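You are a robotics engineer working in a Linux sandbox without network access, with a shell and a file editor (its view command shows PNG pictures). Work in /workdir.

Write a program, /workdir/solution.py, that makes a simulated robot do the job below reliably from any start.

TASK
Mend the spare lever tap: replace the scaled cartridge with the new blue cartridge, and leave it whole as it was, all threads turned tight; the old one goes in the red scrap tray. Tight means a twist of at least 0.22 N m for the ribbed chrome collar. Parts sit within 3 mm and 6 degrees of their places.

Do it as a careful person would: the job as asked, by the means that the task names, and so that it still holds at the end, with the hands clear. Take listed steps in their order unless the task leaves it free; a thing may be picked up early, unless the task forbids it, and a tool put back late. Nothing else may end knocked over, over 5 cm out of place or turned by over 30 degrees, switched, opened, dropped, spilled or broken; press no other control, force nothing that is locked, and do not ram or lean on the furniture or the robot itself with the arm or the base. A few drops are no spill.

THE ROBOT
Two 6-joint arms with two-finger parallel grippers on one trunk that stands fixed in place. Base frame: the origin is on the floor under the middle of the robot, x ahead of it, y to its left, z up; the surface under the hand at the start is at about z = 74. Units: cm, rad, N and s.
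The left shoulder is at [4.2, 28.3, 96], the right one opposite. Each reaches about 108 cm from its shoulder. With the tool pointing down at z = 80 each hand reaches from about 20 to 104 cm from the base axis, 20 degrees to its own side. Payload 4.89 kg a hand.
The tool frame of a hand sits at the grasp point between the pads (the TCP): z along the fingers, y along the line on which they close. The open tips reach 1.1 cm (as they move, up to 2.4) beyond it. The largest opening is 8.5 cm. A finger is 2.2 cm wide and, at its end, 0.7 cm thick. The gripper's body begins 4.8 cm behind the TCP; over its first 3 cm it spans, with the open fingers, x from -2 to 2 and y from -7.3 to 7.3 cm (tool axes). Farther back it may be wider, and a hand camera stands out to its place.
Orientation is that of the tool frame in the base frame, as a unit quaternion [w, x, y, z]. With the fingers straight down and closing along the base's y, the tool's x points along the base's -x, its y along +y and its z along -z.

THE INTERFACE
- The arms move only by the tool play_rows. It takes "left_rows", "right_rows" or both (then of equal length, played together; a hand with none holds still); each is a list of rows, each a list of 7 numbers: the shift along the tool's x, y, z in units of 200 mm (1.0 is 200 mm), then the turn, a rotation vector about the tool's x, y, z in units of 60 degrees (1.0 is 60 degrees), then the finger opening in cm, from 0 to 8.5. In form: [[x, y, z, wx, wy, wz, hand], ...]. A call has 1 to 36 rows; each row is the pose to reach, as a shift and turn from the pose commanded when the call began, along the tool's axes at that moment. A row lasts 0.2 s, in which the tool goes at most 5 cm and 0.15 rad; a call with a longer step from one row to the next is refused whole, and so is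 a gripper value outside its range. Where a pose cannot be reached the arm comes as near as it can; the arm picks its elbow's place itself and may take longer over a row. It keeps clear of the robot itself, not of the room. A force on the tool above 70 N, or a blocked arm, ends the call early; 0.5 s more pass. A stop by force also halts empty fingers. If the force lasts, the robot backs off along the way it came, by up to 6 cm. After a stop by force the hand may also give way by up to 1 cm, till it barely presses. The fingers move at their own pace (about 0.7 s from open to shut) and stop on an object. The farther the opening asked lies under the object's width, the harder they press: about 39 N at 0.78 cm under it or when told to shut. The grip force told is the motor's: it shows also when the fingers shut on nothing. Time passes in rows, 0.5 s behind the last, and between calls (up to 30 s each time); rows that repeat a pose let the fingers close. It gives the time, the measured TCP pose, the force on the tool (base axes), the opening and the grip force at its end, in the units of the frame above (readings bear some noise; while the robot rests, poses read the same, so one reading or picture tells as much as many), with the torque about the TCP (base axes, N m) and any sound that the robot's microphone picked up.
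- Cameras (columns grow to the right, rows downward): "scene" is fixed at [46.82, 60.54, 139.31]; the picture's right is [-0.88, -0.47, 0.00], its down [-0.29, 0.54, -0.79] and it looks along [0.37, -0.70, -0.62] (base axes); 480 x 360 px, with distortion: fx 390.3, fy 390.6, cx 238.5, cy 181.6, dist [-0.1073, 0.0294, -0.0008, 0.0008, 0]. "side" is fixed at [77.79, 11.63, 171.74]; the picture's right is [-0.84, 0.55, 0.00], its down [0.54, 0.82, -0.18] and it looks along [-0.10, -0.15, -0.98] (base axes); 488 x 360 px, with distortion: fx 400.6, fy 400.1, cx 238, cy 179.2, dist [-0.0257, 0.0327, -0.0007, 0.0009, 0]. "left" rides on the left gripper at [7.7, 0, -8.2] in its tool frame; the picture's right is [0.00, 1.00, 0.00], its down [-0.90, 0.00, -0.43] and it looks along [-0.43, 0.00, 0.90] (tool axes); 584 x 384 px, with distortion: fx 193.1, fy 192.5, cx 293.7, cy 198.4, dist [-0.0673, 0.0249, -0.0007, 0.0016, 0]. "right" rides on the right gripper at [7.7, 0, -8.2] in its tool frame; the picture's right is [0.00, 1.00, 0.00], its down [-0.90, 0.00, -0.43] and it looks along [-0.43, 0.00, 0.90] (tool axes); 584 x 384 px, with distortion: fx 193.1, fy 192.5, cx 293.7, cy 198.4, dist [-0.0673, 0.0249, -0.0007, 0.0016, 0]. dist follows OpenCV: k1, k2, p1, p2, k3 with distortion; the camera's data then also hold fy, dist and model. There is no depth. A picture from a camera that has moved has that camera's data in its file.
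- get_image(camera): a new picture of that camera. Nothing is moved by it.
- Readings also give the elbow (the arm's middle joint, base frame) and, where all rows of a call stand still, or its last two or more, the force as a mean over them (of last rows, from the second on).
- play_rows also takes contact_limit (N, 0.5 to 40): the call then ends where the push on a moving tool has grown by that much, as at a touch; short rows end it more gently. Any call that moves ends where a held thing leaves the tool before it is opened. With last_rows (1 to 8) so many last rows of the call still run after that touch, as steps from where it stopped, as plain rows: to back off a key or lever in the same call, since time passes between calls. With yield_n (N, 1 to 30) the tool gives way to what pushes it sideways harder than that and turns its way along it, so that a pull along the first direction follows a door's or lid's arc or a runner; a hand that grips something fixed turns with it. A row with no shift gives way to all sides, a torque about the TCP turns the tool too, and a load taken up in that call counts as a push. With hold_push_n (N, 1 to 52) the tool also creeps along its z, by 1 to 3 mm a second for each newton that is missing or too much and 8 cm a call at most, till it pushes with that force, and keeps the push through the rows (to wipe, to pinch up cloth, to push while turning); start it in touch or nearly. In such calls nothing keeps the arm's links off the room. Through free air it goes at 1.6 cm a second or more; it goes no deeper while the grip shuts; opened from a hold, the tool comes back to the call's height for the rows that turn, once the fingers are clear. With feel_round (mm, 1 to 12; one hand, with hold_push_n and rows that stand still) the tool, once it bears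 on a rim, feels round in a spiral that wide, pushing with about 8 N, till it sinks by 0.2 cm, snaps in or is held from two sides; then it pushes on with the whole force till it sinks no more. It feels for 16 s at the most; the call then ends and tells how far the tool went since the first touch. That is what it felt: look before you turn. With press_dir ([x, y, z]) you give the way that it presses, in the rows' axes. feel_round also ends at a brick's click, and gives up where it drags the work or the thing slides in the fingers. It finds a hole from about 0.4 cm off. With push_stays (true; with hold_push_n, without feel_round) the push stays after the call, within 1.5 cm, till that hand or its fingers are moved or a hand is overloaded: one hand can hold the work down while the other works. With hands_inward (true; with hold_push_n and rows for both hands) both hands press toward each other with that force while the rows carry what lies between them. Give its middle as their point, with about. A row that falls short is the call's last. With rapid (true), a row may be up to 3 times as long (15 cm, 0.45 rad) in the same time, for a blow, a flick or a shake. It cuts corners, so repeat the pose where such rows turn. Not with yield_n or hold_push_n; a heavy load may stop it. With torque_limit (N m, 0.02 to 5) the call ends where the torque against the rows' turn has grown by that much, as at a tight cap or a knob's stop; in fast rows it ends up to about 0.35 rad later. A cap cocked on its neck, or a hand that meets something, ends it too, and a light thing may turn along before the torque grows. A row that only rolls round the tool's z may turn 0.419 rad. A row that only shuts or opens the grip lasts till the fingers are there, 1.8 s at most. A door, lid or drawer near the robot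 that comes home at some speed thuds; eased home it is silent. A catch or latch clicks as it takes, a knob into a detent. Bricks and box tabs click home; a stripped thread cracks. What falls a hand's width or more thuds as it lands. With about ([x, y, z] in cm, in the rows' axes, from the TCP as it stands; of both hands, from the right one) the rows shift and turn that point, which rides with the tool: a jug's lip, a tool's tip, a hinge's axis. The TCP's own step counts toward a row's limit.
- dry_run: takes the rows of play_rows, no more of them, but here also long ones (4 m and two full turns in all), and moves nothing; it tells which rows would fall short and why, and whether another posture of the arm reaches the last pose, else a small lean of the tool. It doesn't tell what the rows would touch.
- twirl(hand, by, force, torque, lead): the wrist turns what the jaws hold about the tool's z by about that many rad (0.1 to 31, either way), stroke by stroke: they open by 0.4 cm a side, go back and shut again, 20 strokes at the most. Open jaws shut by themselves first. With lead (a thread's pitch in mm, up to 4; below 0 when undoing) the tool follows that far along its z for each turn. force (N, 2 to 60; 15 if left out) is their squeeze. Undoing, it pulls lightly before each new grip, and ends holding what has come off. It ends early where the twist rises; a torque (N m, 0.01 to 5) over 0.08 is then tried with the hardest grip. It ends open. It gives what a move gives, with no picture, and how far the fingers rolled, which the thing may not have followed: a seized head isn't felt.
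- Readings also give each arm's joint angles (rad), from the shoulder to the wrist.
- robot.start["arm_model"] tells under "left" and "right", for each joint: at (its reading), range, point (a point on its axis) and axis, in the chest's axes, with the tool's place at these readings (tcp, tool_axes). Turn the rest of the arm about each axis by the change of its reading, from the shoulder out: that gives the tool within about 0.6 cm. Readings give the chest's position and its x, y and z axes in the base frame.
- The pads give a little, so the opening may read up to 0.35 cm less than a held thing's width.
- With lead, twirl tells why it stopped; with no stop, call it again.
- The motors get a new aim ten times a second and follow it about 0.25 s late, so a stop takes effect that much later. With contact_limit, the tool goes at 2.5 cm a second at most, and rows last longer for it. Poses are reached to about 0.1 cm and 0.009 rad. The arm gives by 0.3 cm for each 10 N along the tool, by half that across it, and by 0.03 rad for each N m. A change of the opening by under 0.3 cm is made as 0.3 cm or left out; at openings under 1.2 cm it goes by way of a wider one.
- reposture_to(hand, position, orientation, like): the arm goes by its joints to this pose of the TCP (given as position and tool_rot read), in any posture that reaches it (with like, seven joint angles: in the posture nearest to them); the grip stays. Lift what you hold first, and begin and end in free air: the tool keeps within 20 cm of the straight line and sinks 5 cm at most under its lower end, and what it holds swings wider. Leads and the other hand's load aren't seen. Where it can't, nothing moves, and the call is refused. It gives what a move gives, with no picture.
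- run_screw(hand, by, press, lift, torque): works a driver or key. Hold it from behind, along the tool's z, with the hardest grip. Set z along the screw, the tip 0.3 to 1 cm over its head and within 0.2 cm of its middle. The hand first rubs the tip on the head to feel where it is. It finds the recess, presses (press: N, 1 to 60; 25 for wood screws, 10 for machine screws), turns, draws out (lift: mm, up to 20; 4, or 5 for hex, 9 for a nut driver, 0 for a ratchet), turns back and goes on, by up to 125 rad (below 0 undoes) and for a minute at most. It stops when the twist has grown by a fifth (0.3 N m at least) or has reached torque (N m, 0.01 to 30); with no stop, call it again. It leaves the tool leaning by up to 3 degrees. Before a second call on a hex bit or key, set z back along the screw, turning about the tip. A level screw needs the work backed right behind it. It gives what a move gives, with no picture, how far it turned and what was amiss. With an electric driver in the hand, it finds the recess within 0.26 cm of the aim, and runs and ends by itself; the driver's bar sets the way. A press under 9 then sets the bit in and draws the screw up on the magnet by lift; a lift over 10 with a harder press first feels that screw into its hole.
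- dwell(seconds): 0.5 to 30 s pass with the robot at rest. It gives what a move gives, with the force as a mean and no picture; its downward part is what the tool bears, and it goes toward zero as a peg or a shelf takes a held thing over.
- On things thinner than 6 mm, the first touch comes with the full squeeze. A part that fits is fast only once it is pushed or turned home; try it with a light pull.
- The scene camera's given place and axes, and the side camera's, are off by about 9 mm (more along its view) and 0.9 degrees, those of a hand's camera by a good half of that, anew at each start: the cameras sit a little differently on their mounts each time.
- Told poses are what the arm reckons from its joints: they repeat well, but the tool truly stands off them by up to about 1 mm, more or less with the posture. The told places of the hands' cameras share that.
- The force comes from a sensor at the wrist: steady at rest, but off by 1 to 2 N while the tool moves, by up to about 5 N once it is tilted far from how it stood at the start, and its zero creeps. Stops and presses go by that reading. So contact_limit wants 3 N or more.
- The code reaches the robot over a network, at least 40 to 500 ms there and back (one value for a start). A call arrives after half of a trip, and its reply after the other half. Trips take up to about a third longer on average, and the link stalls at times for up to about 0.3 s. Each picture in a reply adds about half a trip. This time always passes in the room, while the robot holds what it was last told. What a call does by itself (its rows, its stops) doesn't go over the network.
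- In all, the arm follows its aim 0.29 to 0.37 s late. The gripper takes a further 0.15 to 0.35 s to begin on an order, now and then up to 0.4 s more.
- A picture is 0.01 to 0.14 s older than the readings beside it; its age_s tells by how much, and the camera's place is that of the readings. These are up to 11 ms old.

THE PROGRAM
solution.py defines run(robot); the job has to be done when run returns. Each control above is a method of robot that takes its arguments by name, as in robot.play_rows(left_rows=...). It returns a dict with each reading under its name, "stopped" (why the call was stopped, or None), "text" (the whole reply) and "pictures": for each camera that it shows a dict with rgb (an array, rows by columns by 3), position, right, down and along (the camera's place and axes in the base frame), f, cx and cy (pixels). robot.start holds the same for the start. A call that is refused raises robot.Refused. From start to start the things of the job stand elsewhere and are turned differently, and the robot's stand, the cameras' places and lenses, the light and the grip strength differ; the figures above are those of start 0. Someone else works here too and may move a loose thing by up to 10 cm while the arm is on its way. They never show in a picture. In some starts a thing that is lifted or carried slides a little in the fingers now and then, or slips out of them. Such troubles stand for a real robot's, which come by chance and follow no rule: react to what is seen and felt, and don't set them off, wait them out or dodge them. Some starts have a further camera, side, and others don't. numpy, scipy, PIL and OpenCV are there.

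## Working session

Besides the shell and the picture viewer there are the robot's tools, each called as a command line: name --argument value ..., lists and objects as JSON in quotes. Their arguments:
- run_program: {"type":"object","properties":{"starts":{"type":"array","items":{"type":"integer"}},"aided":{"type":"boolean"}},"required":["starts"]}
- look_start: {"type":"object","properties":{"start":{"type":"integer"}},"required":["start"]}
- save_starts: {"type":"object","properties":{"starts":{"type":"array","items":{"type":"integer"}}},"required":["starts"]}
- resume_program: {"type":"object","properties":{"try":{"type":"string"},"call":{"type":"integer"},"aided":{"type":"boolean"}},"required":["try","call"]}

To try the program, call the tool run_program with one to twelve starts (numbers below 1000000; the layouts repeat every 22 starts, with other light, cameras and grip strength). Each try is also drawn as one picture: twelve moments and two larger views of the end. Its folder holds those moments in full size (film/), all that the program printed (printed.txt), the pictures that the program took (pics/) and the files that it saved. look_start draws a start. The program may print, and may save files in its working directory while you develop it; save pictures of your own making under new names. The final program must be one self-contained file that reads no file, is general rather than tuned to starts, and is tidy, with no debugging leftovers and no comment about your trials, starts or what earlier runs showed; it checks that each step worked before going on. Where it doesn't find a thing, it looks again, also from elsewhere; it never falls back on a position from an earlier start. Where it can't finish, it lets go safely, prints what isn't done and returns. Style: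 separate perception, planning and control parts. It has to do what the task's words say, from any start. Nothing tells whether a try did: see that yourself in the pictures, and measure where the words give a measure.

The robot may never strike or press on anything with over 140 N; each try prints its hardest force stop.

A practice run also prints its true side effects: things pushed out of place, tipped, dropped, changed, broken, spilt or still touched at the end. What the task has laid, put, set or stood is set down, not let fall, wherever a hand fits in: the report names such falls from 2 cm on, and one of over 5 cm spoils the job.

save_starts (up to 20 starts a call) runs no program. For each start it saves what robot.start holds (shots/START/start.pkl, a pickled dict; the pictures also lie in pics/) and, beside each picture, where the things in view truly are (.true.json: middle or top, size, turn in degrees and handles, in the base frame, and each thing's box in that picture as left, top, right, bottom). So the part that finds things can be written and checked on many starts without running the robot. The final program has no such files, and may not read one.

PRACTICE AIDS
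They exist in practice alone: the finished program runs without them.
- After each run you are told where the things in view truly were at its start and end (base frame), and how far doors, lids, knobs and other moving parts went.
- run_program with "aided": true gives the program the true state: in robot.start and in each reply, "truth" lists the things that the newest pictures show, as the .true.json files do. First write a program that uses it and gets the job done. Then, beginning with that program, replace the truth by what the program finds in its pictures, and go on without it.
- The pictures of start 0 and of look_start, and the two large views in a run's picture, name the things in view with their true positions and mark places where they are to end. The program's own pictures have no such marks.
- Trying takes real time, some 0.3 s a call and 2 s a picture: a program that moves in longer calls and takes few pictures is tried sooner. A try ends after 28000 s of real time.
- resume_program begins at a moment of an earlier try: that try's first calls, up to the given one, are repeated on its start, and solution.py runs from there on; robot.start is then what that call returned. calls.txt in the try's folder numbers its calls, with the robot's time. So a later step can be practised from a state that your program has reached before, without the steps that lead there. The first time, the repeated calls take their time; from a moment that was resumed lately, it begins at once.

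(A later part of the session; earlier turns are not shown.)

run_program --starts '[114,119,122,123,124,125,126,127,128,129,130,131]' --aided true

```text
start 114: the program ran to its end; ended at 450 s after 231 calls; force stops 0; side effects: none; picture: runs/030_start114/film.png
truly, at the start (base frame, cm): new blue cartridge middle [91.6, -16.7, 78.3], turned -39.0 degrees; ribbed chrome collar middle [86.5, -4.0, 84.1], turned -90.0 degrees; chrome tap lever middle [83.1, -4.0, 87.7], turned -90.0 degrees; scrap tray top [86.5, 15.0, 75.5], turned -90.0 degrees; spare lever tap middle [83.5, -4.0, 79.3], turned -90.0 degrees
truly, at the end (base frame, cm): new blue cartridge middle [86.5, -4.1, 84.4], turned -89.0 degrees; ribbed chrome collar middle [86.5, -4.1, 84.1], turned -46.0 degrees; chrome tap lever middle [83.2, -4.0, 87.7], turned -90.0 degrees; scaled cartridge middle [85.9, 14.8, 78.7], turned -79.0 degrees; scrap tray top [86.5, 15.0, 75.5], turned -90.0 degrees
Done: the new cartridge is fitted, the tap is whole and the old cartridge is in the tray.
calls 231 time 450.0 cpu 19

start 119: the program ran to its end; ended at 496 s after 254 calls; force stops 0; side effects: none; picture: runs/030_start119/film.png
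truly, at the start (base frame, cm): new blue cartridge middle [96.3, -7.9, 78.3], turned 30.0 degrees; ribbed chrome collar middle [86.5, -4.0, 84.1], turned -90.0 degrees; chrome tap lever middle [83.1, -4.0, 87.7], turned -90.0 degrees; scrap tray top [86.5, 15.0, 75.5], turned -90.0 degrees; red scrap tray middle [86.5, 15.0, 76.2], turned -90.0 degrees
truly, at the end (base frame, cm): new blue cartridge middle [86.5, -4.0, 84.4], turned -86.0 degrees; ribbed chrome collar middle [86.5, -4.0, 84.1], turned -101.0 degrees; chrome tap lever middle [83.2, -4.0, 87.7], turned -90.0 degrees; scaled cartridge middle [85.9, 14.8, 78.7], turned -79.0 degrees; scrap tray top [86.5, 15.0, 75.5], turned -90.0 degrees
Done: the new cartridge is fitted, the tap is whole and the old cartridge is in the tray.
calls 254 time 495.9 cpu 21

start 122: the program ran to its end; ended at 586 s after 297 calls; force stops 0; side effects: none; picture: runs/030_start122/film.png
truly, at the start (base frame, cm): new blue cartridge middle [86.8, -24.5, 78.3], turned -14.0 degrees; ribbed chrome collar middle [81.5, -9.0, 84.1], turned -90.0 degrees; chrome tap lever middle [78.1, -9.0, 87.7], turned -90.0 degrees; scrap tray top [81.5, 10.0, 75.5], turned -90.0 degrees; spare lever tap middle [78.5, -9.0, 79.3], turned -90.0 degrees; lever tap work board middle [83.5, -9.0, 75.1], turned -90.0 degrees; red scrap tray middle [81.5, 10.0, 76.2], turned -90.0 degrees
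truly, at the end (base frame, cm): new blue cartridge middle [81.5, -9.0, 84.4], turned -93.0 degrees; ribbed chrome collar middle [81.5, -9.0, 84.1], turned -21.0 degrees; chrome tap lever middle [78.1, -9.0, 87.7], turned -91.0 degrees; scaled cartridge middle [81.0, 9.9, 78.7], turned -81.0 degrees; scrap tray top [81.5, 10.0, 75.5], turned -90.0 degrees
fit the new cartridge: the new cartridge slipped out of the jaws
Done: the new cartridge is fitted, the tap is whole and the old cartridge is in the tray.
calls 297 time 586.4 cpu 36

start 123: the program ran to its end; ended at 536 s after 260 calls; force stops 0; side effects: none; picture: runs/030_start123/film.png
truly, at the start (base frame, cm): new blue cartridge middle [96.2, -8.5, 78.3], turned 143.0 degrees; ribbed chrome collar middle [86.5, -4.0, 84.1], turned -90.0 degrees; chrome tap lever middle [83.1, -4.0, 87.7], turned -90.0 degrees; scrap tray top [86.5, 15.0, 75.5], turned -90.0 degrees
truly, at the end (base frame, cm): new blue cartridge middle [86.4, -4.0, 84.4], turned -91.0 degrees; ribbed chrome collar middle [86.5, -4.0, 84.1], turned -106.0 degrees; chrome tap lever middle [83.1, -4.0, 87.7], turned -90.0 degrees; scaled cartridge middle [86.0, 14.9, 78.7], turned -80.0 degrees; scrap tray top [86.5, 15.0, 75.5], turned -90.0 degrees
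unscrew the collar: the collar slipped out of the jaws
Done: the new cartridge is fitted, the tap is whole and the old cartridge is in the tray.
calls 260 time 535.5 cpu 22

start 124: the program ran to its end; ended at 484 s after 249 calls; force stops 0; side effects: none; picture: runs/030_start124/film.png
truly, at the start (base frame, cm): new blue cartridge middle [84.1, -28.3, 78.3], turned 10.0 degrees; ribbed chrome collar middle [81.5, -9.0, 84.1], turned -90.0 degrees; chrome tap lever middle [78.1, -9.0, 87.7], turned -90.0 degrees; scrap tray top [81.5, 10.0, 75.5], turned -90.0 degrees; red scrap tray middle [81.5, 10.0, 76.2], turned -90.0 degrees
truly, at the end (base frame, cm): new blue cartridge middle [81.5, -9.0, 84.4], turned -90.0 degrees; ribbed chrome collar middle [81.5, -9.0, 84.1], turned -168.0 degrees; chrome tap lever middle [78.2, -9.0, 87.7], turned -90.0 degrees; scaled cartridge middle [81.0, 9.9, 78.7], turned -80.0 degrees; scrap tray top [81.5, 10.0, 75.5], turned -90.0 degrees
unscrew the collar: the collar slipped out of the jaws
Done: the new cartridge is fitted, the tap is whole and the old cartridge is in the tray.
calls 249 time 484.3 cpu 29

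start 125: the program ran to its end; ended at 563 s after 235 calls; force stops 0; side effects: none; picture: runs/030_start125/film.png
truly, at the start (base frame, cm): new blue cartridge middle [92.1, -20.5, 78.3], turned 148.0 degrees; ribbed chrome collar middle [86.5, -9.0, 84.1], turned -90.0 degrees; chrome tap lever middle [83.1, -9.0, 87.7], turned -90.0 degrees; scrap tray top [86.5, 10.0, 75.5], turned -90.0 degrees
truly, at the end (base frame, cm): new blue cartridge middle [86.5, -9.0, 84.4], turned -90.0 degrees; ribbed chrome collar middle [86.5, -9.0, 84.1], turned -101.0 degrees; chrome tap lever middle [83.2, -9.0, 87.7], turned -90.0 degrees; scaled cartridge middle [85.9, 9.8, 78.7], turned -79.0 degrees; scrap tray top [86.5, 10.0, 75.5], turned -90.0 degrees
Done: the new cartridge is fitted, the tap is whole and the old cartridge is in the tray.
calls 235 time 562.4 cpu 19

start 126: the program ran to its end; ended at 248 s after 59 calls; force stops 0; side effects: none; picture: runs/030_start126/film.png
truly, at the start (base frame, cm): new blue cartridge middle [64.8, 13.2, 78.3], turned 157.0 degrees; ribbed chrome collar middle [73.5, 4.0, 84.1], turned 90.0 degrees; chrome tap lever middle [76.8, 4.0, 87.7], turned 90.0 degrees; scrap tray top [73.5, -15.0, 75.5], turned 90.0 degrees; lever tap leaflet middle [43.8, 7.2, 87.3], turned 92.0 degrees; red scrap tray middle [73.5, -15.0, 76.2], turned 90.0 degrees
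truly, at the end (base frame, cm): new blue cartridge middle [64.8, 13.2, 78.3], turned 157.0 degrees; ribbed chrome collar middle [73.5, 4.0, 84.1], turned 90.0 degrees; chrome tap lever middle [77.6, 3.8, 85.4], turned 89.0 degrees; scaled cartridge middle [73.5, 4.0, 84.4], turned 90.0 degrees; scrap tray top [73.5, -15.0, 75.5], turned 90.0 degrees
take the lever off: the lever slipped out of the jaws
take the lever off: the left hand did not get to [ 84.  -14.7  81.3]
take the lever off: the left hand did not get to [ 84.  -14.7  81.3]
take the lever off: the left hand did not get to [ 84.  -14.7  81.3]
take the lever off: the left hand did not get to [ 84.  -14.7  81.3]
take the lever off: the left hand did not get to [ 84.  -14.7  81.3]
take the lever off: the left hand did not get to [ 84.  -14.7  81.3]
take the lever off: the left hand did not get to [ 84.  -14.7  81.3]
Not done: take the lever off; unscrew the collar; put the old cartridge in the scrap tray; fit the new cartridge; screw the collar on tight; fit the lever; check the result
calls 59 time 248.2 cpu 118

start 127: the program ran to its end; ended at 484 s after 241 calls; force stops 0; side effects: none; picture: runs/030_start127/film.png
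truly, at the start (base frame, cm): new blue cartridge middle [83.1, -35.0, 78.3], turned -31.0 degrees; ribbed chrome collar middle [76.5, -14.0, 84.1], turned -90.0 degrees; chrome tap lever middle [73.1, -14.0, 87.7], turned -90.0 degrees; scrap tray top [76.5, 5.0, 75.5], turned -90.0 degrees; red scrap tray middle [76.5, 5.0, 76.2], turned -90.0 degrees; spare lever tap middle [73.5, -14.0, 79.3], turned -90.0 degrees; lever tap work board middle [78.5, -14.0, 75.1], turned -90.0 degrees
truly, at the end (base frame, cm): new blue cartridge middle [76.5, -14.0, 84.4], turned -91.0 degrees; ribbed chrome collar middle [76.5, -14.0, 84.1], turned -107.0 degrees; chrome tap lever middle [73.2, -14.0, 87.7], turned -90.0 degrees; scaled cartridge middle [75.9, 4.8, 78.7], turned -79.0 degrees; scrap tray top [76.5, 5.0, 75.5], turned -90.0 degrees
Done: the new cartridge is fitted, the tap is whole and the old cartridge is in the tray.
calls 241 time 484.1 cpu 21

start 128: the program ran to its end; ended at 584 s after 250 calls; force stops 0; side effects: none; picture: runs/030_start128/film.png
truly, at the start (base frame, cm): new blue cartridge middle [79.6, -23.7, 78.3], turned -113.0 degrees; ribbed chrome collar middle [76.5, -9.0, 84.1], turned -90.0 degrees; chrome tap lever middle [73.1, -9.0, 87.7], turned -90.0 degrees; scrap tray top [76.5, 10.0, 75.5], turned -90.0 degrees; red scrap tray middle [76.5, 10.0, 76.2], turned -90.0 degrees; spare lever tap middle [73.5, -9.0, 79.3], turned -90.0 degrees
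truly, at the end (base frame, cm): new blue cartridge middle [76.5, -9.0, 84.4], turned -88.0 degrees; ribbed chrome collar middle [76.5, -9.0, 84.1], turned -96.0 degrees; chrome tap lever middle [73.2, -9.0, 87.7], turned -90.0 degrees; scaled cartridge middle [75.8, 9.9, 78.7], turned -80.0 degrees; scrap tray top [76.5, 10.0, 75.5], turned -90.0 degrees
screw the collar on tight: the collar was not where it had been
Done: the new cartridge is fitted, the tap is whole and the old cartridge is in the tray.
calls 250 time 584.0 cpu 28

start 129: the program ran to its end; ended at 534 s after 280 calls; force stops 0; side effects: none; picture: runs/030_start129/film.png
truly, at the start (base frame, cm): new blue cartridge middle [78.3, -5.1, 78.3], turned 42.0 degrees; ribbed chrome collar middle [76.5, 6.0, 84.1], turned -90.0 degrees; chrome tap lever middle [73.2, 6.0, 87.7], turned -90.0 degrees; scrap tray top [76.5, 25.0, 75.5], turned -90.0 degrees; spare lever tap middle [73.5, 6.0, 79.3], turned -90.0 degrees; red scrap tray middle [76.5, 25.0, 76.2], turned -90.0 degrees; lever tap work board middle [78.5, 6.0, 75.1], turned -90.0 degrees
truly, at the end (base frame, cm): new blue cartridge middle [76.5, 6.0, 84.4], turned -90.0 degrees; ribbed chrome collar middle [76.5, 6.0, 84.1], turned -100.0 degrees; chrome tap lever middle [73.1, 6.1, 87.7], turned -91.0 degrees; scaled cartridge middle [76.0, 25.2, 78.7], turned -100.0 degrees; scrap tray top [76.5, 25.0, 75.5], turned -90.0 degrees
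Done: the new cartridge is fitted, the tap is whole and the old cartridge is in the tray.
calls 280 time 533.5 cpu 22

start 130: the program ran to its end; ended at 534 s after 238 calls; force stops 0; side effects: none; picture: runs/030_start130/film.png
truly, at the start (base frame, cm): new blue cartridge middle [83.5, -20.8, 78.3], turned 43.0 degrees; ribbed chrome collar middle [81.5, -9.0, 84.1], turned -90.0 degrees; chrome tap lever middle [78.2, -9.0, 87.7], turned -90.0 degrees; scrap tray top [81.5, 10.0, 75.5], turned -90.0 degrees; red scrap tray middle [81.5, 10.0, 76.2], turned -90.0 degrees
truly, at the end (base frame, cm): new blue cartridge middle [81.5, -9.0, 84.4], turned -90.0 degrees; ribbed chrome collar middle [81.5, -9.0, 84.1], turned -111.0 degrees; chrome tap lever middle [78.1, -9.0, 87.7], turned -90.0 degrees; scaled cartridge middle [80.8, 9.9, 78.7], turned -79.0 degrees; scrap tray top [81.5, 10.0, 75.5], turned -90.0 degrees
Done: the new cartridge is fitted, the tap is whole and the old cartridge is in the tray.
calls 238 time 533.4 cpu 20

start 131: the program ran to its end; ended at 670 s after 320 calls; force stops 0; side effects: none; picture: runs/030_start131/film.png
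truly, at the start (base frame, cm): new blue cartridge middle [84.0, -15.9, 78.3], turned 21.0 degrees; ribbed chrome collar middle [76.5, 1.0, 84.1], turned -90.0 degrees; chrome tap lever middle [73.2, 1.0, 87.7], turned -90.0 degrees; scrap tray top [76.5, 20.0, 75.5], turned -90.0 degrees; red scrap tray middle [76.5, 20.0, 76.2], turned -90.0 degrees
truly, at the end (base frame, cm): new blue cartridge middle [76.5, 1.0, 84.4], turned -88.0 degrees; ribbed chrome collar middle [76.5, 1.0, 84.1], turned -89.0 degrees; chrome tap lever middle [73.1, 1.0, 87.7], turned -90.0 degrees; scaled cartridge middle [76.0, 20.2, 78.7], turned -101.0 degrees; scrap tray top [76.5, 20.0, 75.5], turned -90.0 degrees
fit the new cartridge: the new cartridge slipped out of the jaws
screw the collar on tight: the fingers met something on their way in
fit the lever: the lever slipped out of the jaws
Done: the new cartridge is fitted, the tap is whole and the old cartridge is in the tray.
calls 320 time 669.7 cpu 54
```

View /workdir/runs/030_start126/film.png

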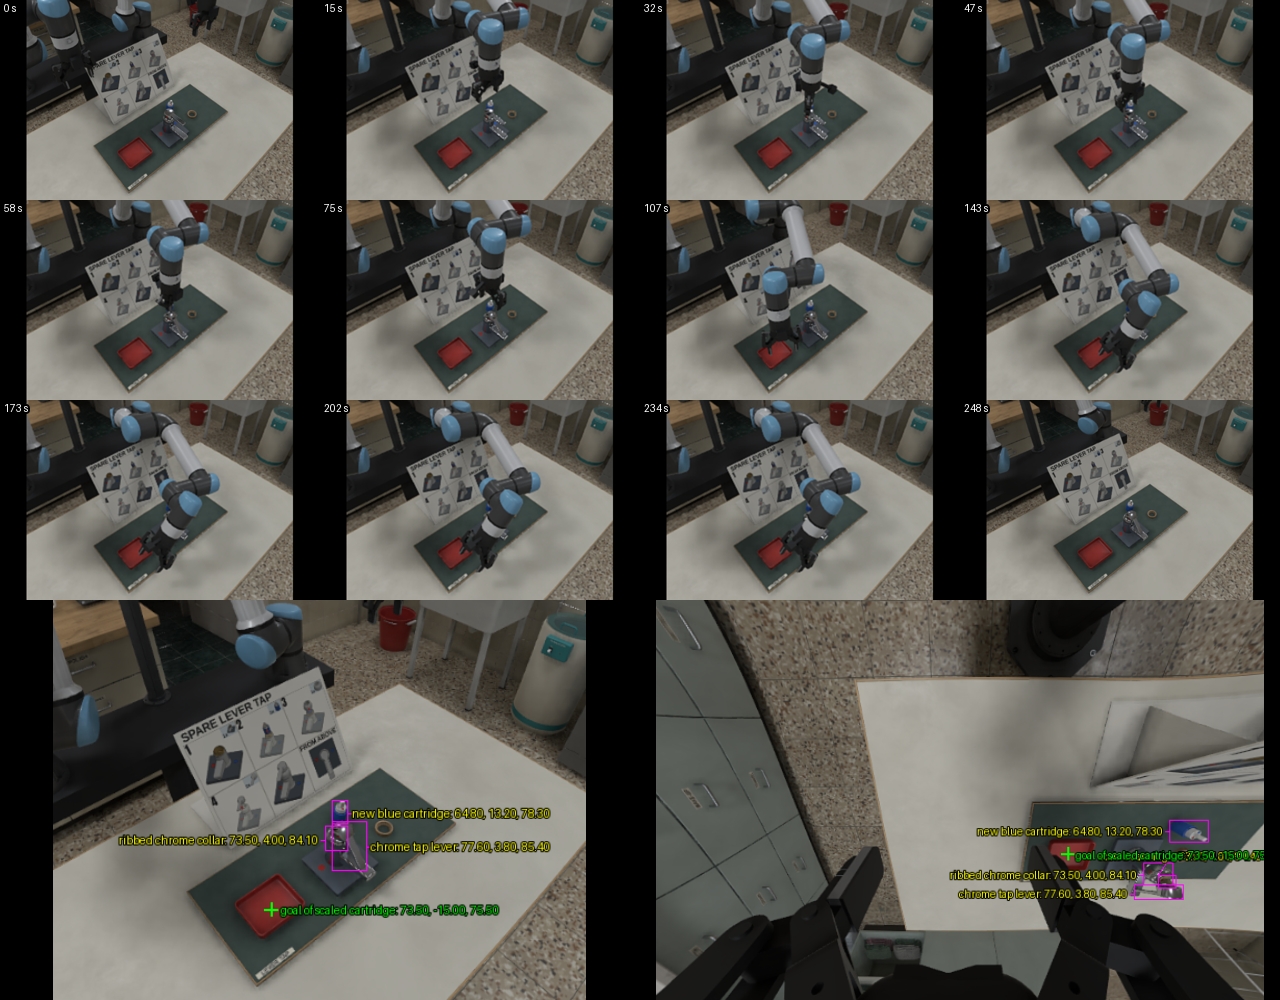

